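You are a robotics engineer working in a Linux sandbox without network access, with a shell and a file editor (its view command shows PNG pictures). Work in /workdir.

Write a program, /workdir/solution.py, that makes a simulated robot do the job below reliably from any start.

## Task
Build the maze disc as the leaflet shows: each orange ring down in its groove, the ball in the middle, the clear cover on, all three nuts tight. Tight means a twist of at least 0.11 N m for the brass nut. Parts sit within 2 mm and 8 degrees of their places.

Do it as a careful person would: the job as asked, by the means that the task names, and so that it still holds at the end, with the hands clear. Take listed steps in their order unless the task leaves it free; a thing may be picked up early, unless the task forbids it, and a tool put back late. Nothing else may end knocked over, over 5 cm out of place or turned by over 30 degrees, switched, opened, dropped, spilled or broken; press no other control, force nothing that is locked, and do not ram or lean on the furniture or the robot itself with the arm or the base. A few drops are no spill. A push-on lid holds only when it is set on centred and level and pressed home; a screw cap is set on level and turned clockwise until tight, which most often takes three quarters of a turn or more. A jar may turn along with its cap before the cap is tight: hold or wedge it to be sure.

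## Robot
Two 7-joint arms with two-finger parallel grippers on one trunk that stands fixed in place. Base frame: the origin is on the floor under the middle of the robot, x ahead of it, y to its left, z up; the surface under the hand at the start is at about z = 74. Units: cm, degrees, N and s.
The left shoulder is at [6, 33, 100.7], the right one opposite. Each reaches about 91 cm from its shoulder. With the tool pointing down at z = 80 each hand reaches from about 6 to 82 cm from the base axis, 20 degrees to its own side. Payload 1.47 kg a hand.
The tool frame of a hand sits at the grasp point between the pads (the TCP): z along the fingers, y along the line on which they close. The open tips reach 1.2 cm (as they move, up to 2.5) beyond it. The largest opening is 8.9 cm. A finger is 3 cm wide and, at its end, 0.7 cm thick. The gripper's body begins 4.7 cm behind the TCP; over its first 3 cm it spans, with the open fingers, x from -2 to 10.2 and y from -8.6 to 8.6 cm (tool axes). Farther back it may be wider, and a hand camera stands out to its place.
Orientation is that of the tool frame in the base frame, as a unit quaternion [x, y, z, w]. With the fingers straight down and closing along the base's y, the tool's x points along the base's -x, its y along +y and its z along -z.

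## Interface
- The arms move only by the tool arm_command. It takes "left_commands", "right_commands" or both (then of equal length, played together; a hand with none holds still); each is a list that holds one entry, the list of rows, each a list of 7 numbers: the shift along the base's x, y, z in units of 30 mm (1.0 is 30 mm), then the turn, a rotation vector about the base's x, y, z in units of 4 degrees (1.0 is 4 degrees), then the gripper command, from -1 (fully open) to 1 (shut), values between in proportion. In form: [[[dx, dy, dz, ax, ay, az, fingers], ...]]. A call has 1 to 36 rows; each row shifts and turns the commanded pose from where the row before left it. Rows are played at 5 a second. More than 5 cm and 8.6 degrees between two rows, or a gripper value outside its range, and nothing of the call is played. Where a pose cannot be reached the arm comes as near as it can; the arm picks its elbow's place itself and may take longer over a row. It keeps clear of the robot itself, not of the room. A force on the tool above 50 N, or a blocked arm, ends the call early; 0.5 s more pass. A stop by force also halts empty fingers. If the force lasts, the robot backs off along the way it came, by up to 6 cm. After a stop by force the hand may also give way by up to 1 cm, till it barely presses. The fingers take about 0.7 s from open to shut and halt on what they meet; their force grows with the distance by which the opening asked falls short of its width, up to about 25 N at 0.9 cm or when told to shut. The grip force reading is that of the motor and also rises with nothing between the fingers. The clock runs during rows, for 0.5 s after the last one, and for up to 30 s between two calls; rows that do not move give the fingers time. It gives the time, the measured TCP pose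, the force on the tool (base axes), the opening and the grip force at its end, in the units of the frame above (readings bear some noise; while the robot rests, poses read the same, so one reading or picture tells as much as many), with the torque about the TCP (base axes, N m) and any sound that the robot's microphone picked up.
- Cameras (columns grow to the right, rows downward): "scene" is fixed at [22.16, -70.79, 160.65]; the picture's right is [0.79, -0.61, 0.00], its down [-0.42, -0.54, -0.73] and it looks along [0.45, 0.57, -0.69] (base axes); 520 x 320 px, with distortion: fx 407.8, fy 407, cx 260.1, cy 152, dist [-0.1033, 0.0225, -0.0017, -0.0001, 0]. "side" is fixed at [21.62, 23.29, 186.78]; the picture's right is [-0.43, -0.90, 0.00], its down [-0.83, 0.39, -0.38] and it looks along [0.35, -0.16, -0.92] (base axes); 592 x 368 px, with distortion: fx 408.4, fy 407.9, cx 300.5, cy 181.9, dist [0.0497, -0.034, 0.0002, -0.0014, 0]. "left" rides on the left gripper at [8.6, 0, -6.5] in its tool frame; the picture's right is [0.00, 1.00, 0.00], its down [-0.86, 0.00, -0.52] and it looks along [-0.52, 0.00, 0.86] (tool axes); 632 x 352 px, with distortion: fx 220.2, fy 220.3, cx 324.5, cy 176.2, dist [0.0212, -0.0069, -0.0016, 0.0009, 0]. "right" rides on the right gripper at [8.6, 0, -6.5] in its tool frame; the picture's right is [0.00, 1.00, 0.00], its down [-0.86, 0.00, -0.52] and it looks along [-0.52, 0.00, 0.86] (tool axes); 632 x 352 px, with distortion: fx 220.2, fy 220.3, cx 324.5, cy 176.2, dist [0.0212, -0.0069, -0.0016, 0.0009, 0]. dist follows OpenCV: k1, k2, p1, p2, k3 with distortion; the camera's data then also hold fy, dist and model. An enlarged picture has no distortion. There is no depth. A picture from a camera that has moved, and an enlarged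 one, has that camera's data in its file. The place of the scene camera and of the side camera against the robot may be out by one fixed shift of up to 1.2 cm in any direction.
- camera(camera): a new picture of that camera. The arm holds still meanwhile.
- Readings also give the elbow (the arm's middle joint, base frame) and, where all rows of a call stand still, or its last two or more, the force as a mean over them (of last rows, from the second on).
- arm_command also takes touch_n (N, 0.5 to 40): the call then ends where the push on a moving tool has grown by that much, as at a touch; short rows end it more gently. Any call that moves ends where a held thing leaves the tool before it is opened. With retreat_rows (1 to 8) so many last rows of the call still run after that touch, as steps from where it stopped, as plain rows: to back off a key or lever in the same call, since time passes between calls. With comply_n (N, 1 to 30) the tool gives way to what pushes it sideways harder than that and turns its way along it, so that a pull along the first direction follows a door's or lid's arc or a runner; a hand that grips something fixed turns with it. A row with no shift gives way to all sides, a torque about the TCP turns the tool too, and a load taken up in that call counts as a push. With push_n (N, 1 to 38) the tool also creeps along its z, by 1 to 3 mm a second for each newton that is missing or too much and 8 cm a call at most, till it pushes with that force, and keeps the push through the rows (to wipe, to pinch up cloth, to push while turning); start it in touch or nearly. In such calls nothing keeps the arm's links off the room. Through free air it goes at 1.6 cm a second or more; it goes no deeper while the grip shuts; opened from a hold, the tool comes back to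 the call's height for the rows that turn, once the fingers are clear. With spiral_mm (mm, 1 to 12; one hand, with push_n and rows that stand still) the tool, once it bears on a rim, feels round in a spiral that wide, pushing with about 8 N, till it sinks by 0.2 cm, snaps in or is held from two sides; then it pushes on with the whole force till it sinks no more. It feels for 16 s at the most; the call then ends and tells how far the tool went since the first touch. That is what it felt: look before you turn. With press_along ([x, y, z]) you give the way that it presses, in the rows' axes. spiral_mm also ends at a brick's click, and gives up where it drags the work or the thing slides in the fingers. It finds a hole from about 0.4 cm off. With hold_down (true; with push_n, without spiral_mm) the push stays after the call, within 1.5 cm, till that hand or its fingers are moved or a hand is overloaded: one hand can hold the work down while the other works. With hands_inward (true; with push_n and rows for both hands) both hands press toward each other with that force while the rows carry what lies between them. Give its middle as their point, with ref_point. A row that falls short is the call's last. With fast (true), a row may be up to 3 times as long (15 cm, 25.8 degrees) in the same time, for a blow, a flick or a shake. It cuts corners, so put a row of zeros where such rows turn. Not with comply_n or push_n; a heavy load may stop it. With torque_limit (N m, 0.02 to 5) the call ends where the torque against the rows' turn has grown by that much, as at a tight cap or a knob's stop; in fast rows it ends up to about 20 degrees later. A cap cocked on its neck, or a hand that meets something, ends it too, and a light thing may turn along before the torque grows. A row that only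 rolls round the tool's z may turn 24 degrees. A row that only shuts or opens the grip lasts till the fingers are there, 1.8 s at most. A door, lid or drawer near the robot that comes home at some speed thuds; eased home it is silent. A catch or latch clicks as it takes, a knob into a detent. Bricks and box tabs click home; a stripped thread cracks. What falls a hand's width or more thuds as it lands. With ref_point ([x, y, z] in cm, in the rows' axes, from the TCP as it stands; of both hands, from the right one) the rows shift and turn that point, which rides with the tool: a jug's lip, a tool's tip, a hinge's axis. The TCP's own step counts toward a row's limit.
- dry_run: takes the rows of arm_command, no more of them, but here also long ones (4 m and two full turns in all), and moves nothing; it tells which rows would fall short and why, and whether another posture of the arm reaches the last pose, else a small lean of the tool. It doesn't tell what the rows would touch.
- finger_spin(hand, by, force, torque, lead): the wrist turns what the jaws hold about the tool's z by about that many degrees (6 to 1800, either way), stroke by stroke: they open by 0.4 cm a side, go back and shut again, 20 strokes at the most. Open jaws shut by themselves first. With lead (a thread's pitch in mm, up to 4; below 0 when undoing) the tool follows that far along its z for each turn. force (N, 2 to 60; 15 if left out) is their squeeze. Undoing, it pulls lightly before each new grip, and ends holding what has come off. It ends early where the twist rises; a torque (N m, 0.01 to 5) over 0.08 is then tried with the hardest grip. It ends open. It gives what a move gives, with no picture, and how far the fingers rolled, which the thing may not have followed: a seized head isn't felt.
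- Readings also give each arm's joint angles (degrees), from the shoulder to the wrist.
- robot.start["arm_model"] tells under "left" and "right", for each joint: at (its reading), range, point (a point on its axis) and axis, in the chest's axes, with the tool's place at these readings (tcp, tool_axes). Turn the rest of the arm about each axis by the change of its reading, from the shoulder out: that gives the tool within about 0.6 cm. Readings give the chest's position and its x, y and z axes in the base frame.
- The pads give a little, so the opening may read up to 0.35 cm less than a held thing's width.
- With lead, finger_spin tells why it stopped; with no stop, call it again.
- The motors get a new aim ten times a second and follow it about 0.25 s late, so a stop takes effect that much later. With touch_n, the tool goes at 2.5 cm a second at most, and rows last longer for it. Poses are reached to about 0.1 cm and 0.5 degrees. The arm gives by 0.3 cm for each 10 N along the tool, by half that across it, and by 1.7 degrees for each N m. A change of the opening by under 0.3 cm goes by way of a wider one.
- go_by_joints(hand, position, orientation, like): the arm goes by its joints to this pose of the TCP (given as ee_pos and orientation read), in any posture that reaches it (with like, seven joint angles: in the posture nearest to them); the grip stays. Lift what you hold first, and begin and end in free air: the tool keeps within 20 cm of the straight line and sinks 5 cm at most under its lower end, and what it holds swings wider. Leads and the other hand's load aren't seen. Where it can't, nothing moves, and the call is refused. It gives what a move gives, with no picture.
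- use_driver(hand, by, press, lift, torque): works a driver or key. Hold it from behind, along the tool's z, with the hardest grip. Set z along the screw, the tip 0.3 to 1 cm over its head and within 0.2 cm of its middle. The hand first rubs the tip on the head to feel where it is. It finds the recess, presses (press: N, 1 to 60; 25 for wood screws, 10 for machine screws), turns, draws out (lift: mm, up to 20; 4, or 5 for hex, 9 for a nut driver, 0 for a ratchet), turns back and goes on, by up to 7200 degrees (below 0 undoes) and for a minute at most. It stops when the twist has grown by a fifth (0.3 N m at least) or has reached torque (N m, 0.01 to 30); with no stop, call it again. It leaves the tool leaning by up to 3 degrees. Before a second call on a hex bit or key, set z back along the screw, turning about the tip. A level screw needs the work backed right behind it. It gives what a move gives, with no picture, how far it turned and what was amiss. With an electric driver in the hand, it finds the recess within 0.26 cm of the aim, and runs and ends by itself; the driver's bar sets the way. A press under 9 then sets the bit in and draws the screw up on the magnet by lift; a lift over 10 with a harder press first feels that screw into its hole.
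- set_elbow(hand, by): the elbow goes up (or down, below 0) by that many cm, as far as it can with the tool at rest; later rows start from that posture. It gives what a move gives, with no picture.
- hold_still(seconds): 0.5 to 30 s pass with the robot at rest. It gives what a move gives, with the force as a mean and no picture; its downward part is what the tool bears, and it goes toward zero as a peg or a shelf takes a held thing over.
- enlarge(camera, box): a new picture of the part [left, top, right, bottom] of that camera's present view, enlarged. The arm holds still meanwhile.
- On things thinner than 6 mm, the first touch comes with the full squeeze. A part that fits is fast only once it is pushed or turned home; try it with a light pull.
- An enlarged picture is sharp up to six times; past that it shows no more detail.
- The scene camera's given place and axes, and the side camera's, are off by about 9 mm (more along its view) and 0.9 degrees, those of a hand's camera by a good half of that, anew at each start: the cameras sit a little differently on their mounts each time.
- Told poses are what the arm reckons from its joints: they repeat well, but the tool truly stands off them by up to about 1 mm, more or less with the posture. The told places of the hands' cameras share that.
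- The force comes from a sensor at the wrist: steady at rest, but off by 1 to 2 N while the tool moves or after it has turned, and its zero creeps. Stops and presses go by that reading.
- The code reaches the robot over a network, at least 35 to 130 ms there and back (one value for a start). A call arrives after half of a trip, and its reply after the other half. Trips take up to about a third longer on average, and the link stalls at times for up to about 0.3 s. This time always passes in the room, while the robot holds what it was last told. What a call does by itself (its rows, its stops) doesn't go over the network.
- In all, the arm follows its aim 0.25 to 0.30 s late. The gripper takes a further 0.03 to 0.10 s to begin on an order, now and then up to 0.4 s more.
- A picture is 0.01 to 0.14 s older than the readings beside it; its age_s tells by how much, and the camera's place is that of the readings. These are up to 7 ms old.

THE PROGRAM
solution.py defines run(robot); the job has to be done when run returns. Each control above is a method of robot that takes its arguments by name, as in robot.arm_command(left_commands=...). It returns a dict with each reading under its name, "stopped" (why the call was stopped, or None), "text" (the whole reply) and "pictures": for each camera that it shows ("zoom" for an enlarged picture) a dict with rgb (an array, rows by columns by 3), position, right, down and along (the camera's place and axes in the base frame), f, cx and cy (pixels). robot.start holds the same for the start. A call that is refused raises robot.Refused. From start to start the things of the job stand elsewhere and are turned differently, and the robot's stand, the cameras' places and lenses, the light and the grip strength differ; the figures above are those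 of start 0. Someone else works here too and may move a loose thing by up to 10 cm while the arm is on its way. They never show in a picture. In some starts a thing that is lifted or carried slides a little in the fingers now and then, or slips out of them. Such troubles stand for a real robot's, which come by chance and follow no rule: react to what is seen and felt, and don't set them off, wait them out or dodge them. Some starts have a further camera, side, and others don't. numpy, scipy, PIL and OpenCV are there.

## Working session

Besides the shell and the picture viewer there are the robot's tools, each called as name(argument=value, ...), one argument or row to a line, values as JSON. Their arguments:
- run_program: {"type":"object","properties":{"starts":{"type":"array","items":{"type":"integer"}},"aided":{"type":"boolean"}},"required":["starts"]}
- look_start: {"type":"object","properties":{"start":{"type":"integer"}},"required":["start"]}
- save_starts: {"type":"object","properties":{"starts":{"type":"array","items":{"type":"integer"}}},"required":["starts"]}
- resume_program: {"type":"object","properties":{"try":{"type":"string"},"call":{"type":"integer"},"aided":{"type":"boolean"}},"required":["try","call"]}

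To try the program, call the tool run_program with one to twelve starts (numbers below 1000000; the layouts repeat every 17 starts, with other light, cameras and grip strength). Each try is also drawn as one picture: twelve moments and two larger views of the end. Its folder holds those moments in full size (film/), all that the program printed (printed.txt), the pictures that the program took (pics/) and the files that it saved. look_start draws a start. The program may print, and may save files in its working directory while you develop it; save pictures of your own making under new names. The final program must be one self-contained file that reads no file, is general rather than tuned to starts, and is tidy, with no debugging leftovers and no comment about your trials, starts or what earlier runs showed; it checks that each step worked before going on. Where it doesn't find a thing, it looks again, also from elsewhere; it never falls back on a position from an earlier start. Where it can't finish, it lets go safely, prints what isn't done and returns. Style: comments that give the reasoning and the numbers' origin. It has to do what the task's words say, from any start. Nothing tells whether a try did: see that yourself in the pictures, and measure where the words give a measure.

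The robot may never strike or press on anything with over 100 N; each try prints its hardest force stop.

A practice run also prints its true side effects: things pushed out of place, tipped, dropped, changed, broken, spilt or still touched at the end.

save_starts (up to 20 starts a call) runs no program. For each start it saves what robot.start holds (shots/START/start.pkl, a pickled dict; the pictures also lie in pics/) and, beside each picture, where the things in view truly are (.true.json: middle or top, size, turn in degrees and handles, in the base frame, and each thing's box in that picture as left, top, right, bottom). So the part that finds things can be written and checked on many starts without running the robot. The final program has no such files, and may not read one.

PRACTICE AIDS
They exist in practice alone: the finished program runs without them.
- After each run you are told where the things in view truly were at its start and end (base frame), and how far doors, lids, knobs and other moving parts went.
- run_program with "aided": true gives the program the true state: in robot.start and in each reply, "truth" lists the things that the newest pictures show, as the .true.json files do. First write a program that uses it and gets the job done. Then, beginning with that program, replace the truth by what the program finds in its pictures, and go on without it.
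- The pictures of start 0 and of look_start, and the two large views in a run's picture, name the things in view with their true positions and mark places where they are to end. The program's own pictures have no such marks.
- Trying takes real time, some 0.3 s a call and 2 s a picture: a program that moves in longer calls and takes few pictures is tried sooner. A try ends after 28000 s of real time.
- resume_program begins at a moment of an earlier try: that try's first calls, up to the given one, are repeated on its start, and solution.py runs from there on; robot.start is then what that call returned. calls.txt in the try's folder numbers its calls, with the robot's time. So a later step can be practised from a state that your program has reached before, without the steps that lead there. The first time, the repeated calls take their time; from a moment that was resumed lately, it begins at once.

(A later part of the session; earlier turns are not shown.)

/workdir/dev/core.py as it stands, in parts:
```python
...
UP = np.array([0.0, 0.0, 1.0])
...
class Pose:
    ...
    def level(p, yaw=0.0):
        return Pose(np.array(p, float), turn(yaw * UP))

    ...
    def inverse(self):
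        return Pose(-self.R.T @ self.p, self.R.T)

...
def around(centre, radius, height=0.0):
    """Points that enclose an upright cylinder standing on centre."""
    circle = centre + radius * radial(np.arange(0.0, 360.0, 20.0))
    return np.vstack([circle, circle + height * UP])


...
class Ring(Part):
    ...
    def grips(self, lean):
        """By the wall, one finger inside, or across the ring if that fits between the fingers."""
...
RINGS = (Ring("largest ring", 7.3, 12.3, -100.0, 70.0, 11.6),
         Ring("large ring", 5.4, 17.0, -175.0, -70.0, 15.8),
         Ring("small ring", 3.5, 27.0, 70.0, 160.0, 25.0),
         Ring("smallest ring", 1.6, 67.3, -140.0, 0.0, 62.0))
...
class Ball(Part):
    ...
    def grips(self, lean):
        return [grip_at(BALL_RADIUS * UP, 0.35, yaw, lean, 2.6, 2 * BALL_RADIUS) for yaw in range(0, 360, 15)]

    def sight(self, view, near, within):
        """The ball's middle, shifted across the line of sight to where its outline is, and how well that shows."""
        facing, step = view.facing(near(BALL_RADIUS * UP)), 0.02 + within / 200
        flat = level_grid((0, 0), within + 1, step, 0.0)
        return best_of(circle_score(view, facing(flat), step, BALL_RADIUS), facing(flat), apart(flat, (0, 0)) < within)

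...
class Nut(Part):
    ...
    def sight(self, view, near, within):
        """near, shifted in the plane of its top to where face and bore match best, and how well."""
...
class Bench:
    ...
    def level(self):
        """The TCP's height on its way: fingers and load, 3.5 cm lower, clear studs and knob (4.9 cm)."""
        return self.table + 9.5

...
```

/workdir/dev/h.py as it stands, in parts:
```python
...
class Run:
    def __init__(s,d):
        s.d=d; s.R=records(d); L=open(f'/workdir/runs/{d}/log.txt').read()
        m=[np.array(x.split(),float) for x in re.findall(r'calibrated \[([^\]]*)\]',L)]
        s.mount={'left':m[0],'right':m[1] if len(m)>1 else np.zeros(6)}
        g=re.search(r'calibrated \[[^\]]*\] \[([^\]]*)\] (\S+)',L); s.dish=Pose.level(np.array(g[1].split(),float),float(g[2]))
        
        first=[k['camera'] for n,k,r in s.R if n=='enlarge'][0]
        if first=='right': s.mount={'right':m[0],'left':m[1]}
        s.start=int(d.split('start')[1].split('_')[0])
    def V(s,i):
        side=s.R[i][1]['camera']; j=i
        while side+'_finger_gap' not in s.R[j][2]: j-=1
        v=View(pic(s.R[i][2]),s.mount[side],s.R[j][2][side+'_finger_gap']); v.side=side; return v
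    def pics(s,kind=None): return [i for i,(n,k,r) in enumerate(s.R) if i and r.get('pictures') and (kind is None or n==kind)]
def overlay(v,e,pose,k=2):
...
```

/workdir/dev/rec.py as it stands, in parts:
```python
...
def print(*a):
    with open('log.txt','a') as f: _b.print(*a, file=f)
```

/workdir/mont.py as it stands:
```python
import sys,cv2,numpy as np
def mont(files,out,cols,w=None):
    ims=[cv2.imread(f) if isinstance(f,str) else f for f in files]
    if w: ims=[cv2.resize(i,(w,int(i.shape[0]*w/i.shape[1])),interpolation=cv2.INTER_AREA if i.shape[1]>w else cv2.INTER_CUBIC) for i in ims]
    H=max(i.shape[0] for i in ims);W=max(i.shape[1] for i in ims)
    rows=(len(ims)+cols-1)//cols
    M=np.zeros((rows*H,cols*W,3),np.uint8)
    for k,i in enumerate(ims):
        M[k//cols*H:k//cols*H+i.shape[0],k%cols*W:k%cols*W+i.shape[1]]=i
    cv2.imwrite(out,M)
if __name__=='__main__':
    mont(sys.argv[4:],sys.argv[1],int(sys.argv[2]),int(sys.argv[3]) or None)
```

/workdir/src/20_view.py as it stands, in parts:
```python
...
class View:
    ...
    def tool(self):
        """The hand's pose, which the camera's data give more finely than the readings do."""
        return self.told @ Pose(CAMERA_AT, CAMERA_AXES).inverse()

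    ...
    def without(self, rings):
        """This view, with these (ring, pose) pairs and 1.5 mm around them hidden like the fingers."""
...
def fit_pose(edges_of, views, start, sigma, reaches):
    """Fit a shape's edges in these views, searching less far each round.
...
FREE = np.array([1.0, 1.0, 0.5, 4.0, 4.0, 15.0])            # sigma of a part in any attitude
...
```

```bash
cd /workdir; for s in 51 52 53 54 55 56 57 58 59 60 61 62; do echo "== $s: $(grep -a 'Trying\|Stopped\|FITTED' runs/013_start$s/log.txt | sed 's/Trying again: //;s/FITTED //' | uniq -c | awk '{$1=$1};1' | sed 's/^1 //' | tr '\n' ';')"; done; sed -n '/FITTED smallest/,$p' runs/013_start57/log.txt | head -24 | cut -c1-170
```

```text
== 51: largest ring t=202.8;the large ring keeps sliding in the fingers.;large ring t=415.1;small ring t=477.9;smallest ring t=534.9;the ball keeps sliding in the fingers.;the ball has slid in the fingers.;the ball keeps sliding in the fingers.;the ball cannot be put in as it is held.;2 the ball keeps sliding in the fingers.;Stopped: the ball could not be fitted in six attempts.;
== 52: largest ring t=205.0;large ring t=319.3;small ring t=374.1;smallest ring t=487.1;the ball has slid in the fingers.;the ball keeps sliding in the fingers.;the ball cannot be put in as it is held.;the ball keeps sliding in the fingers.;2 the ball has slid in the fingers.;Stopped: the ball could not be fitted in six attempts.;
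== 53: largest ring t=220.3;the right hand did not get to its aim (stopped in row 19 (right hand): the held thing left the tool; the commanded pose is now the measured one).;large ring t=328.9;small ring t=426.1;the fingers did not close on the smallest ring.;smallest ring t=620.9;4 the ball keeps sliding in the fingers.;the ball has slid in the fingers.;the ball keeps sliding in the fingers.;Stopped: the ball could not be fitted in six attempts.;
== 54: the largest ring is not down in its groove.;the largest ring is never where it was seen.;largest ring t=472.5;large ring t=575.5;small ring t=624.9;smallest ring t=718.4;the ball has slid in the fingers.;2 the ball keeps sliding in the fingers.;the ball cannot be put in as it is held.;2 the ball keeps sliding in the fingers.;Stopped: the ball could not be fitted in six attempts.;
== 55: the left hand did not get to its aim (stopped in row 8 (left hand): the held thing left the tool; the commanded pose is now the measured one).;largest ring t=257.7;the fingers did not close on the large ring.;large ring t=413.4;the left hand did not get to its aim (stopped in row 7 (left hand): the held thing left the tool; the commanded pose is now the measured one).;small ring t=540.9;smallest ring t=648.9;2 the ball keeps sliding in the fingers.;the ball cannot be put in as it is held.;the ball keeps sliding in the fingers.;the ball cannot be put in as it is held.;the ball keeps sliding in the fingers.;Stopped: the ball could not be fitted in six attempts.;
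== 56: largest ring t=206.3;large ring t=315.5;small ring t=416.3;smallest ring t=471.9;6 the ball keeps sliding in the fingers.;Stopped: the ball could not be fitted in six attempts.;
== 57: largest ring t=218.3;large ring t=333.9;small ring t=418.1;the fingers did not close on the smallest ring.;smallest ring t=570.7;the ball has slid in the fingers.;the ball keeps sliding in the fingers.;4 the ball has slid in the fingers.;Stopped: the ball could not be fitted in six attempts.;
== 58: largest ring t=210.3;large ring t=331.8;small ring t=417.1;smallest ring t=472.9;6 the ball keeps sliding in the fingers.;Stopped: the ball could not be fitted in six attempts.;
== 59: largest ring t=210.3;large ring t=318.4;small ring t=377.0;smallest ring t=490.3;the ball keeps sliding in the fingers.;the ball cannot be put in as it is held.;3 the ball keeps sliding in the fingers.;the ball cannot be put in as it is held.;Stopped: the ball could not be fitted in six attempts.;
== 60: largest ring t=205.8;large ring t=329.6;small ring t=383.2;smallest ring t=500.9;6 the ball keeps sliding in the fingers.;Stopped: the ball could not be fitted in six attempts.;
== 61: largest ring t=198.8;large ring t=315.6;small ring t=371.0;smallest ring t=484.8;2 the ball keeps sliding in the fingers.;the ball cannot be put in as it is held.;3 the ball keeps sliding in the fingers.;Stopped: the ball could not be fitted in six attempts.;
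== 62: largest ring t=239.4;the left hand did not get to its aim (stopped in row 6 (left hand): the held thing left the tool; the commanded pose is now the measured one).;large ring t=404.4;the small ring cannot be put in as it is held.;the small ring keeps sliding in the fingers.;small ring t=593.4;smallest ring t=709.0;2 the ball has slid in the fingers.;4 the ball keeps sliding in the fingers.;Stopped: the ball could not be fitted in six attempts.;
FITTED smallest ring t=570.7
  take ball left at [55.51 -0.92 76.73] lean 0 winding 109 slack 12.5 t=573.0
      ball share 0.8589064 116.95659
    look (array([55.44, -1.03, 73.95]), np.float64(0.0), np.float64(0.0), array([-0.65, -1.05,  0.  ])) [ 17.5  35.   21.   93.1 -14.7  54.9 -61.4]
      settle 0.33/0.17
      settle 0.66/0.17 0.88/0.17 0.23/0.65 0.79/0.12
    grip False 1.2 1.2 28.4 [-0.58  0.54 -0.4 ]
      ball aloft share 0.3106236
    gauge (array([-2.03, -4.95, -5.93]), array([ 0.09,  0.07, -0.05]))
Trying again: the ball has slid in the fingers.
  put down ball [55.44 -1.03 73.95] 0
      settle 0.22/0.00
  take ball left at [55.44 -1.03 76.73] lean 0 winding 110 slack 12.5 t=600.3
      ball share 0.8463249 118.80823
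    look (array([55.44, -0.99, 73.95]), np.float64(0.0), np.float64(0.0), array([0.01, 0.34, 0.  ])) [ 17.2  34.8  21.4  93.7 -14.9  54.2 -61. ]
      settle 0.60/0.27 0.64/0.30 0.99/0.21 0.43/0.21
      settle 0.57/0.27 0.93/0.30 0.69/0.32 0.93/0.21
    grip False 1.2 1.2 28.3 [-0.26  0.28 -0.7 ]
      ball aloft share 0.294792
    gauge (array([-0.15, -0.16, -1.18]), array([-0.  ,  0.  , -0.21]))
      ball aloft share 0.14734048
    shows at None
      ball aloft share 0.29280478
    gauge (array([-0.15, -0.16, -1.18]), array([ 0.  , -0.  , -0.21]))
```

```bash
cd /workdir && sed -n '/survey/,/FITTED smallest/p' runs/013_start52/log.txt | grep -v 'ring share\|identify' | cut -c1-170
```

```text
  survey [('largest ring', array([ 51.54, -19.8 ,  74.1 ])), ('large ring', array([ 82.87, -28.18,  74.  ])), ('small ring', array([71.96, 31.17, 74.03])), ('smallest rin
  leaflets [[77.0, 62.0, 72.0], [79.0, -19.0, 29.0], [77.0, -inf, -68.0], [77.0, 72.0, inf]]
  take largest ring left at [ 49.19 -12.96  77.34] lean 0 winding 66 slack 9.4 t=146.7
    look (array([ 51.55, -19.72,  74.08]), np.float64(-111.2), np.float64(0.0), array([ 0.14,  0.76, -0.13])) [  31.1   40.8   21.2   83.6  -16.    58.7 -105.1]
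      settle 0.67/0.25 0.79/0.45 0.72/0.54 0.67/0.31
      settle 0.64/0.46 0.68/0.25 0.63/0.31 0.92/0.31
    grip False 0.48 0.5393965778820586 26.6 [ 0.51 -0.39 -0.62]
      ring aloft share 0.950354609929078
    gauge (array([-0.06, -0.07, -0.93]), array([ 0.12, -0.13, -0.45]))
    shows at 0.8526645768025078 0.3645003554145386
    dish [ 0.33 -0.19 -0.02 -0.   -0.01 -0.01] 0.9986013986013986
      settle 0.17/0.35 0.34/0.34 0.75/0.45 0.48/0.38
    touch [ 0.5   0.17 -0.9   0.2  -0.15  0.28] [-0.2, -0.4, 0.5]
    circle 0 None [ 0.7   0.07 -1.    0.2  -0.15  0.28] [-3.0, 1.5, 6.3]
      settle 1.85/0.00 1.83/0.20 0.65/0.59 1.82/0.28
    check [-0.15 -0.08 -0.2 ] [-0.1   0.1   0.53] -0.02264446669429137 0.9776609724047306
FITTED largest ring t=205.0
  take large ring right at [ 80.14 -32.73  77.32] lean -10 winding 213 slack 1.8 t=222.6
    look (array([ 82.98, -28.13,  74.12]), np.float64(-163.0), np.float64(0.1), array([1.13, 0.56, 1.21])) [-157.7  -64.1  136.8   53.7   36.1   65.    21.5]
      settle 0.70/0.23 0.56/0.29 0.81/0.24 1.01/0.30
      settle 0.51/0.13 0.38/0.13
    grip False 0.56 0.5920063897804342 27.0 [ 0.02 -0.05 -0.17]
  put down large ring [ 58.52 -20.01  74.  ] -153
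      settle 0.25/0.00
  take large ring left at [ 54.64 -16.4   77.26] lean 0 winding 92 slack 3.1 t=255.5
    look (array([ 58.95, -20.19,  74.07]), np.float64(-159.5), np.float64(0.0), array([ 4.32, -1.76,  0.71])) [ 34.2  57.2  22.3  54.7 -19.3  71.2 -79.8]
  take large ring left at [ 54.86 -16.81  77.33] lean 0 winding 96 slack 2.7 t=275.8
    look (array([ 58.96, -20.18,  74.07]), np.float64(-159.5), np.float64(0.0), array([ 0.04,  0.04, -0.02])) [ 35.2  58.2  21.4  52.9 -19.1  71.7 -76.3]
      settle 0.40/0.36 0.77/0.21 0.62/0.46 0.85/0.35
      settle 0.38/0.21
    grip False 0.6 0.5920063897804342 27.1 [-0.14 -0.09 -0.24]
      ring aloft share 0.9492753623188406
    gauge (array([-0.14, -0.34, -0.17]), array([ 0.12, -0.17,  0.56]))
    shows at 0.8963730569948186 0.13317703144400106
    dish [-0.15 -0.77  0.32 -0.   -0.01  0.18] 0.9859437751004017
      settle 1.11/0.22 0.74/0.16 0.61/0.22 0.99/0.55
    touch [-0.29 -0.41 -0.26 -0.22 -0.13 -0.13] [-0.4, 0.0, 0.6]
    circle 0 None [-0.19 -0.71 -0.26 -0.12 -0.17 -0.02] [-3.2, 1.4, 6.5]
      settle 3.56/0.00 0.94/0.11 0.59/0.57 0.57/0.16
    check [-0.06 -0.04 -0.59] [ 0.01 -0.04  0.27] -0.5506732239033253 0.9978021978021978
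FITTED large ring t=319.3
  take small ring left at [71.96 31.17 76.81] lean 0 winding 234 slack 6.5 t=321.7
    look (array([71.97, 31.13, 74.04]), np.float64(-167.4), np.float64(0.0), array([ 0.14, -0.38,  0.1 ])) [  9.2  46.1 -11.4  72.7   8.7  62.1  49.7]
      settle 0.99/0.16 0.53/0.57 0.51/0.17 0.79/0.17
      settle 0.38/0.17
    grip False 7.32 7.4 27.9 [-0.27 -0.22  0.05]
      ring aloft share 0.9385964912280702
    gauge (array([0.94, 0.72, 0.02]), array([ 0.19, -0.06,  0.09]))
    shows at 0.911504424778761 0.5597060475026646
    dish [-0.29  0.14 -0.15  0.   -0.02 -0.06] 0.9908256880733946
      settle 0.23/0.31 0.34/0.43 0.29/0.52 0.26/0.32
    touch [-0.2  -0.53 -0.53 -0.01 -0.09  0.24] [-0.6, -0.3, 0.6]
    circle 0 None [-0.1  -0.63 -0.53 -0.01 -0.09  0.12] [-3.5, 1.6, 6.9]
      settle 2.52/0.11 1.63/0.00 0.83/0.16 0.73/0.11
    check [-0.31 -0.2  -0.21] [0.14 0.14 0.13] -0.08480592711601105 0.9881305637982196
FITTED small ring t=374.1
  take smallest ring right at [ 55.62 -42.41  77.46] lean 0 winding 198 slack 22.0 t=390.1
    look (array([ 55.67, -42.5 ,  74.01]), np.float64(-49.2), np.float64(0.0), array([ 0.55, -0.95,  0.14])) [ -9.6  16.6  -1.3 119.    0.7  44.1  17.4]
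      settle 0.79/0.19 0.79/0.19 0.79/0.42 0.41/0.38
      settle 0.30/0.49 0.22/0.41 0.26/0.38 1.31/0.19
    grip False 3.52 3.6 27.8 [-0.65  0.45 -1.15]
  put down smallest ring [ 48.52 -12.01  74.  ] -12
      settle 0.34/0.00
  take smallest ring left at [ 48.52 -12.01  77.47] lean 0 winding 234 slack 10.5 t=425.8
    look (array([ 48.55, -12.  ,  74.05]), np.float64(-11.9), np.float64(0.6), array([0.25, 0.12, 0.45])) [ 30.6  38.4  20.8  87.8 -15.5  56.6  63.8]
      settle 0.76/0.19 0.21/0.50 0.30/0.39 0.22/0.19
      settle 0.62/0.40 0.39/0.19
    grip False 3.52 3.6 28.5 [-0.1  -0.41  0.21]
      ring aloft share 0.9478260869565217
    gauge (array([-0.85, -0.38,  0.16]), array([ 0.39, -0.12,  0.43]))
    shows at 0.8285714285714286 0.21900593934035417
    dish [-0.05 -0.08 -0.16 -0.   -0.    0.2 ] 0.981651376146789
      settle 1.36/0.19 0.59/0.18 0.80/0.57 0.87/0.18
    touch [ 0.9  -0.19  2.7  -0.17 -0.22  0.15] [-0.6, -0.2, 0.5]
    circle 0 None [ 1.3  -0.39  2.7  -0.08 -0.09  0.15] [-1.6, 0.8, 5.8]
    circle 0.05 None [-0.3  -0.19 -0.9  -0.23  0.12  0.02] [-1.4, -0.7, 1.4]
      settle 0.37/0.00
    check [ 0.06  0.74 -0.15] [ 1.21 -1.32  0.52] 0.34999864211864207 0.9497206703910615
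FITTED smallest ring t=487.1
```

```bash
cd /workdir/dev && python3 - <<'EOF'
s=open('h.py').read()
a=s.index("        m=[np.array"); b=s.index("        s.start=int(")
s=s[:a]+'''        s.log=L; s.mount={'left':np.zeros(6),'right':np.zeros(6)}
        for side,x in re.findall(r'calibrated (\\w+) \\[([^\\]]*)\\]',L): s.mount[side]=np.array(x.split(),float)
        g=re.findall(r'calibrated (?:\\w+ )?\\[[^\\]]*\\] \\[([^\\]]*)\\] (\\S+)',L)
        if g: s.dish=Pose.level(np.array(g[-1][0].split(),float),float(g[-1][1]))
        m=[np.array(x.split(),float) for x in re.findall(r'calibrated \\[([^\\]]*)\\]',L)]
        if len(m)>1: s.mount=dict(zip(('left','right'),m if [k['camera'] for n,k,r in s.R if n=='enlarge'][0]=='left' else m[::-1]))
'''+s[b:]
s=s.replace("    def pics(s,","""    def clock(s,i):
        while 'clock' not in s.R[i][2]: i-=1
        return s.R[i][2]['clock']
    def fitted(s): return {n:float(t) for n,t in re.findall(r'FITTED (.*) t=(\\S+)',s.log)}
    def show(s,I,cols=3,w=632,out='/workdir/dev/o.png'): os.system(f'cd /workdir; python3 mont.py {out} {cols} {w} '+' '.join(list(s.R[i][2]['pictures'].values())[0]['file'] for i in I))
    def calls(s,t0,t1,side='left'):
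        for i,(n,k,r) in enumerate(s.R):
            if i and t0<=s.clock(i)<=t1:
                if 'left_ee_pos' not in r: print(i,n); continue
                rows=k.get(side+'_commands',[[]])[0]
                print(i,n[:6],r['clock'],len(rows),rows and round(rows[-1][6],2),{a:b for a,b in k.items() if a in('touch_n','push_n','spiral_mm')} or '',r[side+'_ee_pos'],r[side+'_finger_gap'],r[side+'_grip_force'],r[side+'_ft_force'],r.get('sound') or '',(r['stopped'] or '')[:70])
    def pics(s,""")
open('h.py','w').write(s)
EOF
cat > r1.py <<'EOF'
from h import *
core.print=lambda *a:None
for st in sys.argv[2:]:
    r=Run(f'{sys.argv[1]}_start{st}'); F=r.fitted()
    for k,ring in enumerate(RINGS):
        if ring.name not in F: continue
        I=[i for i in r.pics() if r.clock(i)<=F[ring.name]+.05][-2:]
        out=[]
        for q in RINGS[:k+1]:
            seat=r.dish@q.seats[0]; V=[r.V(i).without([(o,r.dish@o.seats[0]) for o in RINGS[:k+1] if o is not q]) for i in I]
            p,sh=fit_pose(q.upper_edges,V,seat,FREE,(.16,.16,.12,.08)); off=seat.inverse()@p
            out.append('%5.1f(%.2f)'%(off(around(np.zeros(3),q.radius))[:,2].max()*10,sh))
        print(st,ring.name.ljust(14),I,*out)
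EOF
python3 r1.py 013 52 53 55 59 61
```

```text
52 largest ring   [103, 105]  -0.0(0.97)
52 large ring     [162, 164]   4.3(0.58)  -0.6(1.00)
52 small ring     [194, 196]   4.2(0.40)  -0.2(1.00)  -0.2(0.99)
52 smallest ring  [250, 252]   3.5(0.48)  -0.4(0.97)   1.7(0.25)   0.4(0.95)
53 largest ring   [104, 106]  -0.3(0.98)
53 large ring     [159, 161]   4.7(0.50)  -0.2(1.00)
53 small ring     [220, 222]   2.4(0.48)  -0.6(1.00)  -0.5(1.00)
53 smallest ring  [310, 312]   4.9(0.68)  -0.4(0.99)  -0.5(1.00)  -0.5(0.99)
55 largest ring   [125, 129]  -0.3(0.89)
55 large ring     [208, 210]   3.2(0.99)  -0.7(1.00)
55 small ring     [282, 284]   3.2(0.86)   3.2(0.21)  -0.4(0.91)
55 smallest ring  [337, 339]   3.8(0.87)   0.2(0.20)  -0.2(0.97)  -0.1(0.98)
59 largest ring   [99, 101]  -0.3(0.99)
59 large ring     [156, 158]  -0.5(0.99)  -0.6(0.98)
59 small ring     [190, 192]  -0.3(1.00)  -0.6(0.98)  -0.3(0.97)
59 smallest ring  [246, 248]  -0.1(0.99)  -0.4(0.99)   3.9(0.24)   0.4(0.93)
61 largest ring   [100, 102]  -0.1(0.97)
61 large ring     [161, 163]   3.3(0.99)  -0.6(1.00)
61 small ring     [193, 195]   3.4(1.00)  -0.5(1.00)  -0.3(0.99)
61 smallest ring  [249, 251]   3.3(1.00)  -0.4(1.00)  -0.5(1.00)  -0.5(0.98)
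```

```bash
cd /workdir/dev && cat > r2.py <<'EOF'
from h import *
r=Run('013_start52'); r.calls(295,316); r.calls(466,482)
r=Run('013_start61'); r.calls(292,311)
r=Run('013_start52'); r.show([i for i in r.pics() if 285<r.clock(i)<320 or 440<r.clock(i)<488])
EOF
python3 r2.py; sed -n '/take large ring left/,/FITTED large/p' ../runs/013_start61/log.txt | tail -12 | cut -c1-150
```

```text
149 arm_co 295.3 3 1.0  [57.15, -2.18, 79.07] 0.6 27.0 [-0.5, -0.1, -0.3]  
150 arm_co 296.4 2 1.0  [57.13, -2.06, 79.0] 0.6 27.1 [-0.2, -0.2, -0.4]  
151 arm_co 297.4 2 1.0  [57.06, -2.13, 78.96] 0.6 26.9 [-0.3, -0.2, -0.5]  
152 arm_co 298.5 2 1.0  [57.17, -2.2, 78.93] 0.6 26.8 [-0.3, -0.1, -0.4]  
153 arm_co 300.9 10 1.0 {'touch_n': 5} [57.09, -2.17, 78.45] 0.6 27.1 [-0.4, 0.0, 0.6]  stopped in row 9 (left hand): the force on the tool changed by as much
154 arm_co 302.6 5 1.0 {'push_n': 6} [57.1, -2.2, 78.45] 0.6 27.1 [-3.2, 1.4, 6.5]  
155 arm_co 304.3 3 0.78  [57.13, -2.14, 78.47] 0.96 0.1 [1.2, 1.2, 0.4]  
156 arm_co 305.4 2 0.78  [57.15, -2.16, 78.2] 0.96 0.0 [1.7, 1.9, 1.3]  
157 arm_co 306.5 2 0.78  [57.14, -2.23, 78.47] 0.96 0.1 [1.5, 1.5, -1.1]  
158 arm_co 307.6 2 0.78  [57.09, -2.17, 78.6] 0.96 0.0 [1.7, 1.1, -0.1]  
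159 arm_co 308.7 2 0.78  [57.08, -2.22, 78.6] 0.96 0.0 [1.6, 2.0, -0.2]  
160 arm_co 310.6 6 0.78  [57.05, -2.24, 83.48] 1.0 0.2 [0.4, 0.2, -0.4]  
161 arm_co 313.3 10 -1.0  [60.75, 1.81, 85.93] 8.88 0.1 [0.3, -0.1, -0.3]  
162 enlarge
243 arm_co 467.5 10 1.0 {'touch_n': 5} [60.69, 1.94, 78.92] 3.52 27.5 [-0.6, -0.2, 0.5]  stopped in row 8 (left hand): the force on the tool changed by as much
244 arm_co 469.2 5 1.0 {'push_n': 6} [60.73, 1.92, 78.92] 3.52 27.8 [-1.6, 0.8, 5.8]  
245 arm_co 473.9 20 1.0 {'push_n': 6} [60.57, 1.94, 78.56] 3.52 27.3 [-1.4, -0.7, 1.4]  
246 arm_co 475.4 3 0.1  [60.62, 1.96, 78.48] 4.0 0.0 [0.1, -0.1, 0.2]  
247 arm_co 476.5 2 0.1  [60.55, 1.91, 78.66] 3.96 0.1 [-0.3, 0.0, -0.2]  
248 arm_co 478.4 6 0.1  [60.54, 2.0, 83.53] 3.96 0.1 [-0.4, -0.2, -0.6]  
249 arm_co 481.1 10 -1.0  [60.77, 1.82, 85.96] 8.88 0.0 [-0.1, -0.2, -0.1]  
250 enlarge
149 arm_co 292.5 2 1.0  [55.22, 1.2, 79.1] 0.56 27.0 [0.2, -0.1, 0.2]  
150 arm_co 293.5 2 1.0  [55.22, 1.2, 78.97] 0.56 27.3 [0.3, -0.4, 0.2]  
151 arm_co 294.5 2 1.0  [55.22, 1.1, 79.07] 0.56 26.8 [0.4, -0.2, -0.1]  
152 arm_co 297.0 10 1.0 {'touch_n': 5} [55.23, 1.13, 78.41] 0.56 27.0 [0.2, 0.7, 0.2]  stopped in row 9 (left hand): the force on the tool changed by as much
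153 arm_co 298.6 5 1.0 {'push_n': 6} [55.26, 1.11, 78.4] 0.56 27.4 [-0.4, 1.4, 4.8]  
154 arm_co 300.2 3 0.78  [55.28, 1.15, 78.4] 0.95 0.1 [1.9, 0.4, -0.3]  
155 arm_co 301.2 2 0.78  [55.28, 1.11, 78.25] 0.95 0.0 [2.4, 0.6, 1.5]  
156 arm_co 302.2 2 0.78  [55.13, 1.08, 78.32] 0.95 0.1 [1.7, 0.4, -0.6]  
157 arm_co 303.2 2 0.78  [55.25, 1.1, 78.61] 1.01 0.2 [0.3, -0.1, -0.2]  
158 arm_co 304.3 2 0.78  [55.29, 1.13, 78.5] 0.95 0.0 [0.6, 0.2, 0.4]  
159 arm_co 306.1 6 0.78  [55.29, 1.08, 83.46] 1.01 0.0 [-0.2, 0.2, 0.1]  
160 arm_co 309.7 15 -1.0  [60.71, 2.0, 85.96] 8.88 0.1 [-0.3, 0.0, -0.2]  
161 enlarge
    gauge (array([-0.96,  0.52, -0.88]), array([-0.07, -0.04,  1.16]))
    shows at 0.91 1.1489127005235142
      ring aloft share 0.983402489626556
    gauge (array([-1.1 ,  0.68, -0.75]), array([ 0.02, -0.25,  1.95]))
    shows at 0.9030612244897959 0.42354957532831666
    dish [-0.24  0.75 -0.04 -0.   -0.01 -0.15] 0.99581589958159
      settle 0.62/0.12 0.93/0.12 0.68/0.12 0.77/0.52
    touch [ 0.26 -0.26 -1.1   0.24  0.09  0.11] [0.2, 0.7, 0.2]
    circle 0 None [ 0.56 -0.46 -1.2   0.18 -0.16  0.2 ] [-0.4, 1.4, 4.8]
      settle 2.51/0.66 2.24/0.20 1.11/0.20 0.37/0.20
    check [ 0.94 -0.38 -0.74] [ 0.15 -0.06  0.51] -0.583715827339071 0.997867803837953
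FITTED large ring t=315.6
```

View /workdir/dev/o.png

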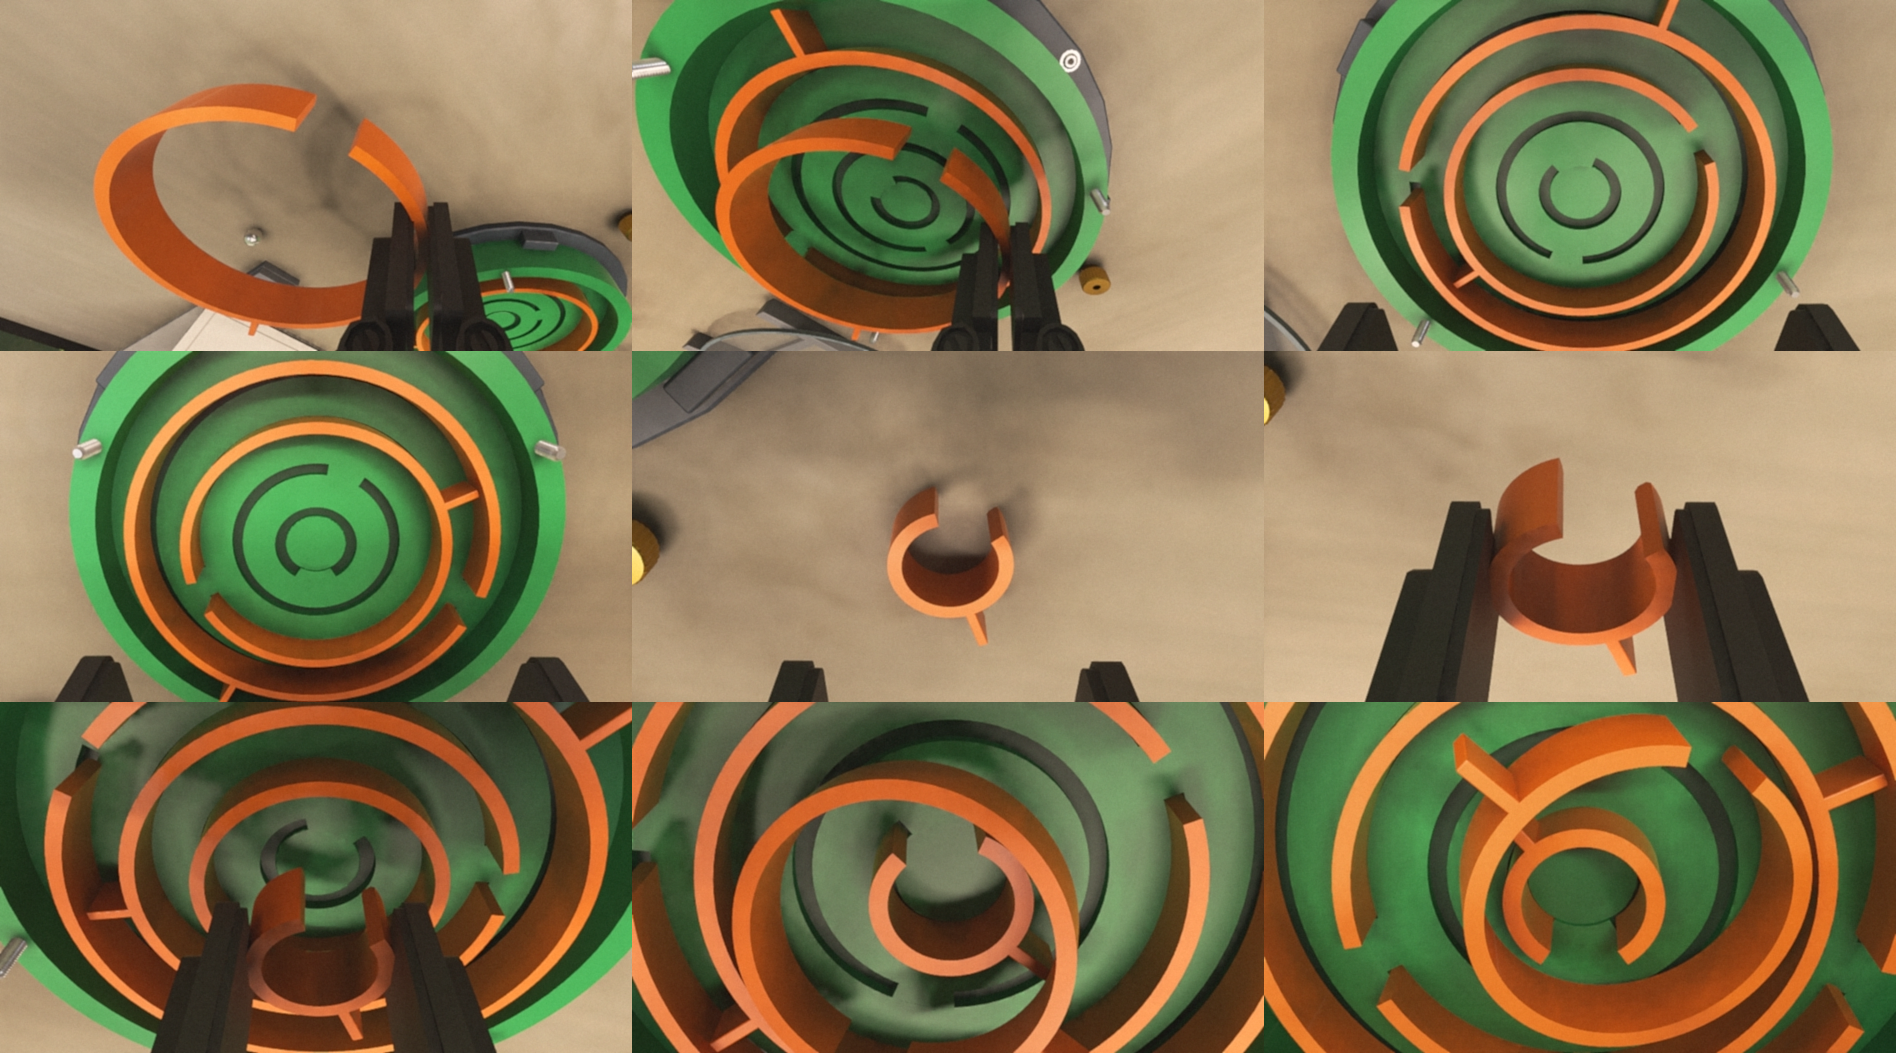

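```bash
cd /workdir/dev && cat > r3.py <<'EOF'
from h import *
F=[]
for st in (51,53,56,57,58,60):
    r=Run(f'013_start{st}'); t=r.fitted()['smallest ring']
    I=[i for i in r.pics('enlarge') if r.clock(i)>t+1 and r.R[i][1]['camera']=='left' and r.V(i).opening<1.5 and r.V(i).opening>.9]
    print(st,I[:6],[round(r.V(i).tool.p[2],1) for i in I[:6]])
    F+=[list(r.R[i][2]['pictures'].values())[0]['file'] for i in I[:2]]
os.system('cd /workdir; python3 mont.py dev/o.png 3 632 '+' '.join(F))
EOF
python3 r3.py; grep -ah "ball aloft\|shows at" ../runs/013_start5[68]/log.txt | tail -12
```

```text
51 [308, 310, 312, 314, 316, 318] [np.float64(83.4), np.float64(81.6), np.float64(83.5), np.float64(81.7), np.float64(83.4), np.float64(81.8)]
53 [328, 330, 332, 334, 336, 338] [np.float64(83.5), np.float64(81.6), np.float64(83.6), np.float64(81.6), np.float64(83.6), np.float64(81.6)]
56 [264, 266, 268, 270, 272, 274] [np.float64(83.5), np.float64(81.6), np.float64(83.4), np.float64(81.7), np.float64(83.5), np.float64(81.7)]
57 [301, 322, 324, 326, 328, 330] [np.float64(83.5), np.float64(83.4), np.float64(81.8), np.float64(83.4), np.float64(81.8), np.float64(83.4)]
58 [257, 259, 261, 263, 265, 267] [np.float64(83.6), np.float64(81.7), np.float64(83.6), np.float64(81.7), np.float64(83.7), np.float64(81.8)]
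60 [292, 294, 296, 298, 300, 302] [np.float64(83.5), np.float64(81.7), np.float64(83.5), np.float64(81.7), np.float64(83.5), np.float64(81.8)]
      ball aloft share 0.4741946
      ball aloft share 0.13217011
    shows at None
      ball aloft share 0.47698492
      ball aloft share 0.13842833
    shows at None
      ball aloft share 0.47639006
      ball aloft share 0.13724019
    shows at None
      ball aloft share 0.48485124
      ball aloft share 0.14147127
    shows at None
```

View /workdir/dev/o.png

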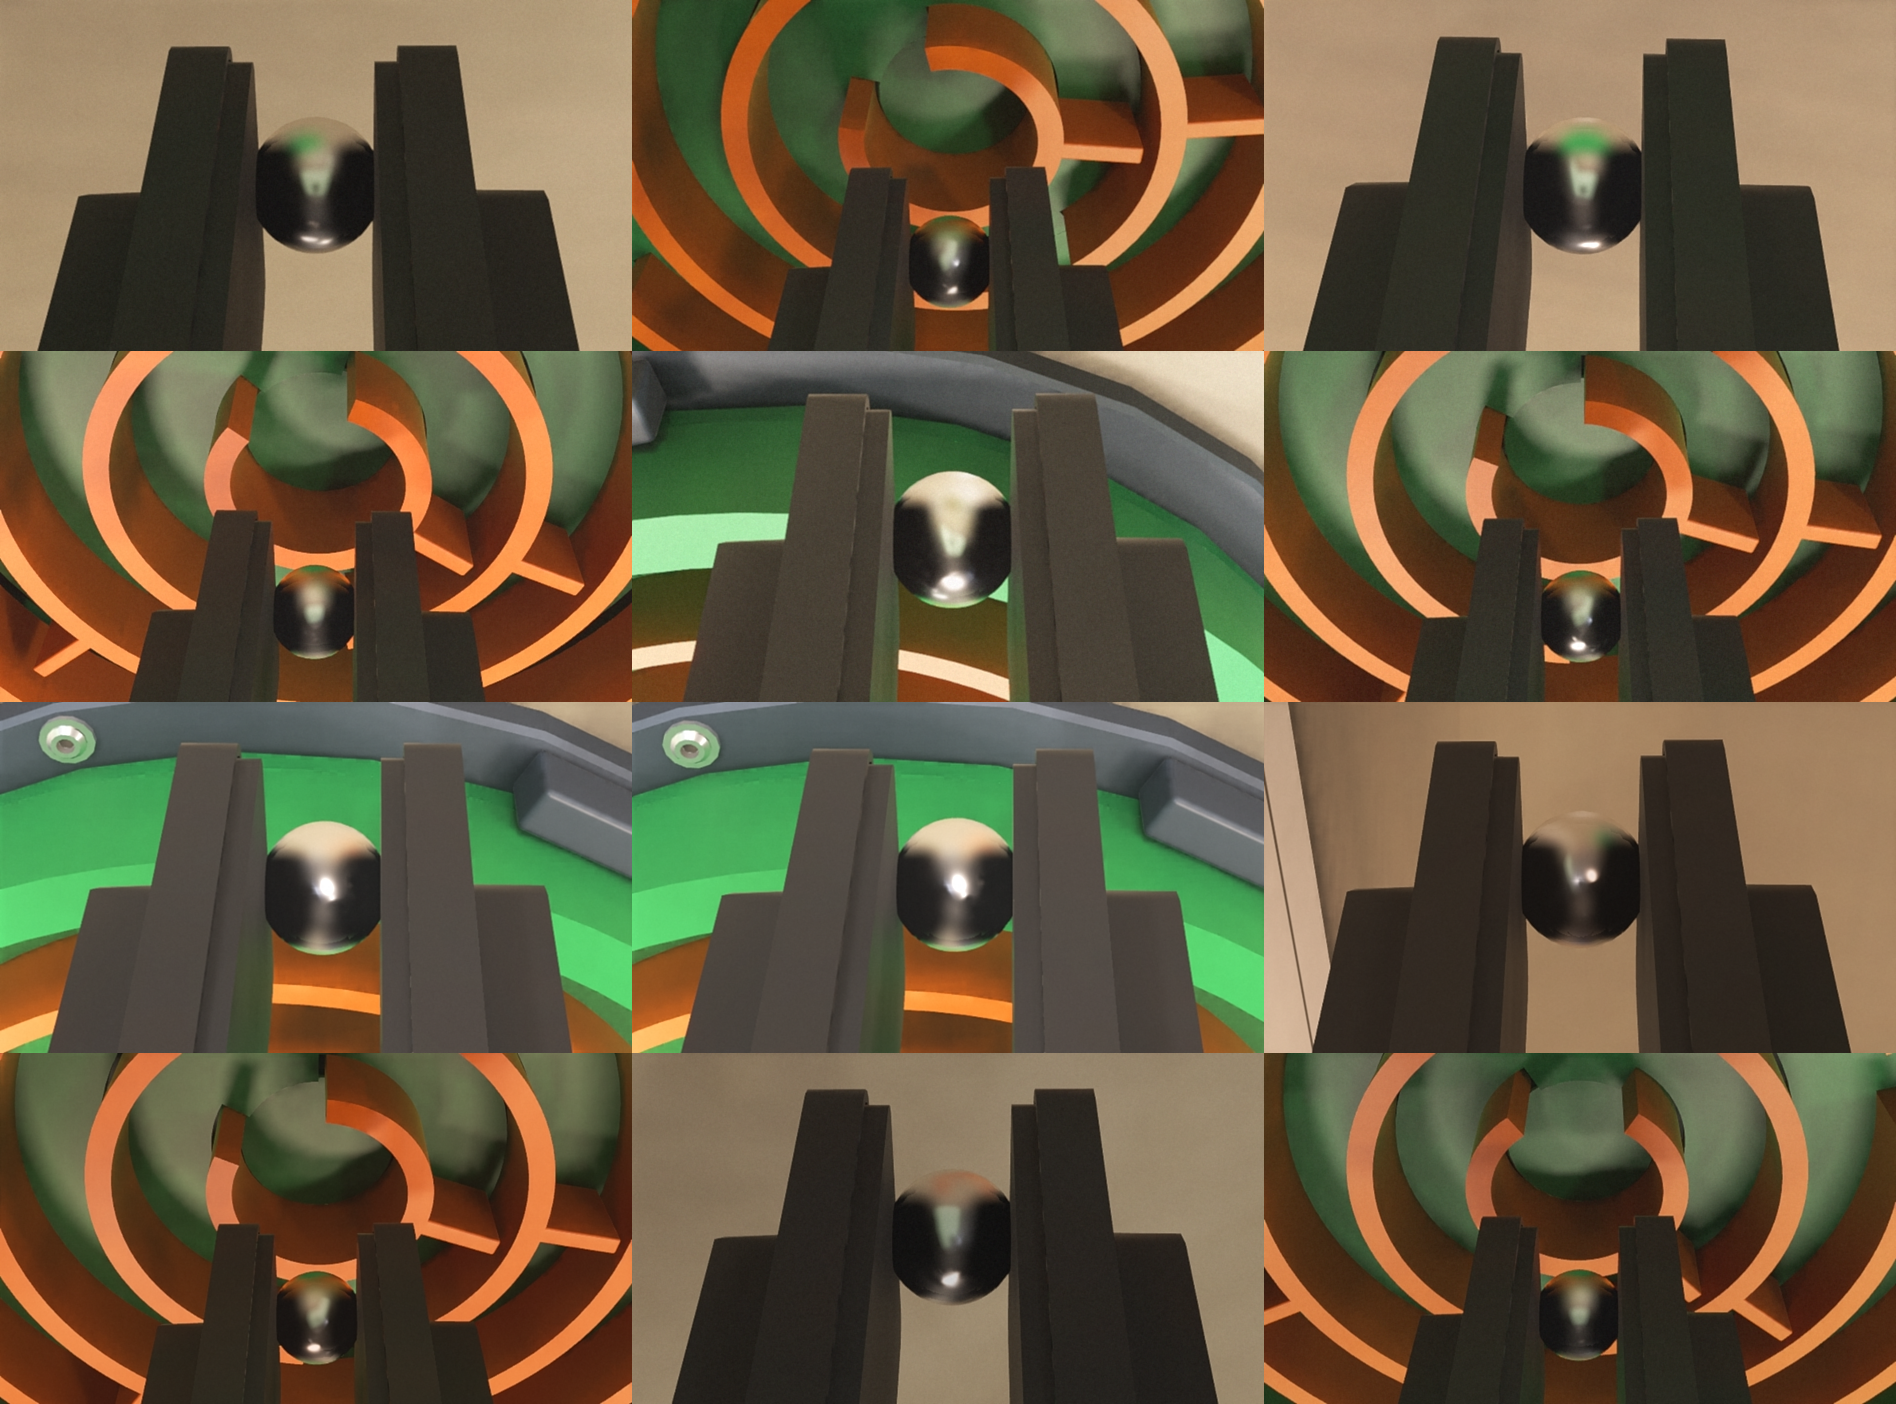

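```bash
cd /workdir/dev && cat > r4.py <<'EOF'
from h import *
core.print=lambda *a:None
ball=Ball(); g=ball.grips(0)[0]; held=g.hand.inverse()
for st in range(51,63):
    r=Run(f'013_start{st}'); t=r.fitted()['smallest ring']
    I=[i for i in r.pics('enlarge') if r.clock(i)>t+1 and r.R[i][1]['camera']=='left' and .9<r.V(i).opening<1.5]
    out=[]
    for i in I[:4]:
        v=r.V(i); m,s=ball.sight(v,v.tool@held,.8); out.append('%s %.2f'%(((v.tool.inverse()(m)-held(.6*UP))*10).round(1),s))
    print(st,*out,sep=' | ')
EOF
python3 r4.py; cd ..; for s in 53 55 62 54; do echo == $s; grep -a -B7 -A9 "left the tool\|not down in" runs/013_start$s/log.txt | grep -v 'settle' | cut -c1-150 | head -42; done
```

```text
51 | [ 0.5 -0.2  0.5] 0.56 | [ 0.5 -0.   0.5] 0.48 | [ 0.5 -0.2  0.5] 0.56 | [ 0.6 -0.2  0.6] 0.48
52 | [-0.3  0.1 -0.4] 0.44 | [-0.5  0.2 -0.5] 0.42 | [-0.3  0.1 -0.4] 0.43 | [-0.9  0.2 -1.1] 0.42
53 | [-0.5  0.1 -0.6] 0.45 | [-0.7  0.  -0.7] 0.41 | [-0.5  0.1 -0.6] 0.45 | [-0.5  0.2 -0.5] 0.42
54 | [ 0.2 -0.2  0.2] 0.53 | [ 0.1 -0.3  0.1] 0.43 | [ 0.2 -0.2  0.2] 0.53 | [-0.9 -0.1 -0.8] 0.44
55 | [ 0.5 -0.2  0.5] 0.56 | [0.3 0.  0.4] 0.39 | [ 0.5 -0.2  0.5] 0.56 | [0.3 0.  0.4] 0.38
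56 | [-0.1 -0.1 -0.1] 0.46 | [-0.1  0.1 -0.1] 0.45 | [-0. -0. -0.] 0.47 | [-0.1 -0.2 -0.1] 0.45
57 | [-0.1  0.3 -0.1] 0.52 | [0.4 0.1 0.4] 0.51 | [0.4 0.1 0.4] 0.43 | [0.4 0.1 0.4] 0.51
58 | [ 0.5 -0.2  0.5] 0.48 | [ 0.4 -0.   0.4] 0.43 | [ 0.5 -0.2  0.5] 0.49 | [ 0.4 -0.   0.4] 0.44
59 | [-0.1 -0.2 -0.1] 0.48 | [-0.2 -0.2 -0.2] 0.47 | [-0.1 -0.2 -0.1] 0.49 | [-0.2 -0.4 -0.3] 0.44
60 | [-0.1  0.1 -0.1] 0.54 | [-0.2  0.2 -0.2] 0.44 | [-0.1  0.1 -0.1] 0.54 | [-0.   0.2  0. ] 0.44
61 | [ 0.9 -0.3  0.9] 0.56 | [ 0.9 -0.1  0.8] 0.41 | [ 0.9 -0.   0.8] 0.56 | [ 0.8 -0.3  0.8] 0.43
62 | [-0.5 -0.5 -0.5] 0.57 | [-0.7 -0.3 -0.7] 0.46 | [-0.5 -0.5 -0.5] 0.57 | [-1.4 -0.6 -1.4] 0.41
== 53
  take large ring right at [ 72.1  -27.13  77.28] lean 0 winding 240 slack 6.1 t=236.7
      ring share 0.9752747252747253
    look (array([ 76.28, -24.19,  73.84]), np.float64(-54.8), np.float64(0.1), array([-1.43, -1.38, -1.8 ])) [-146.4  -57.   131.1   69.2   41.8   71.
    grip False 0.59 0.5920063897804342 22.2 [0.13 0.1  0.53]
  put down large ring [46.5  -6.99 73.98] -29
Trying again: the right hand did not get to its aim (stopped in row 19 (right hand): the held thing left the tool; the commanded pose is now the measu
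      ring share 0.9762532981530343
    identify large ring [50.4  -9.69 73.98] (array([50.34, -9.66, 74.06]), np.float64(-35.0), np.float64(0.0))
  take large ring left at [ 46.59 -13.41  77.31] lean 0 winding 184 slack 10.8 t=276.5
      ring share 0.9727520435967303
    look (array([50.39, -9.67, 74.04]), np.float64(-35.2), np.float64(0.0), array([ 0.48, -0.09, -0.13])) [ 27.7  39.4  27.6  87.9 -20.5  57.9  15.8]
    grip False 0.59 0.5920063897804342 22.7 [ 0.14 -0.08 -0.01]
      ring aloft share 0.9732824427480916
== 55
      ring share 0.888663967611336
    look (array([ 49.2 , -28.79,  74.1 ]), np.float64(98.3), np.float64(0.1), array([0.13, 1.52, 0.36])) [ 44.9  52.8  18.3  62.1 -15.4  67.3 100.4]
    grip False 0.49 0.5393965778820586 26.4 [-0.03 -0.01 -0.04]
      ring aloft share 0.8913043478260869
    gauge (array([-0.14,  0.36, -0.53]), array([-0.21,  0.15, -0.33]))
Trying again: the left hand did not get to its aim (stopped in row 8 (left hand): the held thing left the tool; the commanded pose is now the measured
      ring share 0.9107981220657277
    identify largest ring [ 50.34 -25.25  73.99] (array([ 50.34, -25.23,  74.03]), np.float64(94.5), np.float64(0.0))
  take largest ring left at [ 43.38 -23.29  77.29] lean 0 winding 131 slack 4.9 t=192.9
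      ring share 0.9751552795031055
    look (array([ 50.35, -25.03,  74.04]), np.float64(94.5), np.float64(0.0), array([0.01, 1.95, 0.04])) [ 39.9  52.7  28.3  65.  -23.9  67.9 -38.1]
    grip False 0.52 0.5393965778820586 27.2 [-0.1  -0.46  0.52]
      ring aloft share 0.8852941176470588
--
FITTED large ring t=413.4
  take small ring left at [87.67 38.46 77.34] lean -40 winding 190 slack 3.8 t=422.8
      ring share 0.9254385964912281
    look (array([89.1 , 35.41, 74.08]), np.float64(-126.4), np.float64(0.0), array([0.05, 0.44, 0.54])) [ -4.   48.5  -0.8  83.9 -34.9   9.7  42.2]
    grip False 0.59 0.7116894405032133 26.7 [ 0.18 -0.03  0.02]
Trying again: the left hand did not get to its aim (stopped in row 7 (left hand): the held thing left the tool; the commanded pose is now the measured
      ring share 0.8689138576779026
    identify small ring [85.87 34.79 73.99] (array([85.89, 34.78, 74.02]), np.float64(-128.6), np.float64(0.0))
  take small ring left at [84.95 38.   77.42] lean -30 winding 188 slack 4.3 t=450.8
      ring share 0.9377777777777778
    look (array([85.91, 34.8 , 74.08]), np.float64(-128.6), np.float64(0.0), array([0.23, 0.22, 0.59])) [-15.4  49.6  16.7  78.9 -34.5  26.3  31.2]
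    grip False 0.59 0.7116894405032133 27.9 [-0.03  0.11 -0.58]
  put down small ring [60.49 46.05 73.99] -116
== 62
  take large ring left at [ 40.93 -14.96  77.25] lean 0 winding 217 slack 13.1 t=292.1
      ring share 0.9536784741144414
    look (array([42.59, -9.83, 74.07]), np.float64(-7.3), np.float64(0.0), array([0.83, 0.64, 0.79])) [ 29.6  35.4  29.9  95.3 -21.   54.9  49.8]
    grip False 0.6 0.5920063897804342 27.1 [-0.37  0.1   0.44]
Trying again: the left hand did not get to its aim (stopped in row 6 (left hand): the held thing left the tool; the commanded pose is now the measured
      ring share 0.997624703087886
    identify large ring [42.6  -9.91 73.99] (array([42.49, -9.87, 74.09]), np.float64(-6.2), np.float64(0.0))
  take large ring left at [ 41.02 -14.96  77.34] lean 0 winding 218 slack 13.1 t=343.3
      ring share 0.9536784741144414
    look (array([42.53, -9.92, 74.08]), np.float64(-6.1), np.float64(0.0), array([ 0.35, -0.47, -0.1 ])) [ 29.4  35.5  29.9  95.2 -20.8  54.8  50.6]
    grip False 0.6 0.5920063897804342 27.2 [ 0.09  0.26 -0.09]
      ring aloft share 0.9923371647509579
== 54
    shows at 0.9093484419263456 0.13265041273049225
    dish [ 0.21  0.03  0.52  0.01 -0.01 -0.11] 0.9970282317979198
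    touch [ 0.61  0.21 -0.12 -0.15 -0.01  0.21] [0.0, -0.1, 0.4]
    circle 0 None [ 0.61  0.11 -0.22 -0.06  0.07  0.21] [-2.4, 1.3, 5.9]
    check [-0.53  0.47  1.84] [ 0.02 -1.65  0.43] 3.944372229108385 0.7986928104575164
Trying again: the largest ring is not down in its groove.
  take largest ring left at [59.05  9.01 78.77] lean 0 winding 215 slack 14.1 t=217.3
      ring share 0.5097613882863341
      ring share 0.37748344370860926
      ring share 0.5767543859649122
    look None [ 34.7  30.3 -11.1  98.9   4.6  51.6  32.8]
      ring share 0.33666666666666667
      ring share 0.8314606741573034
    identify largest ring [61.05  2.34 73.95] (array([60.48,  2.1 , 75.25]), np.float64(73.2), np.float64(1.6))
  take largest ring left at [66.47  5.99 78.69] lean 0 winding 147 slack 6.4 t=238.6
```

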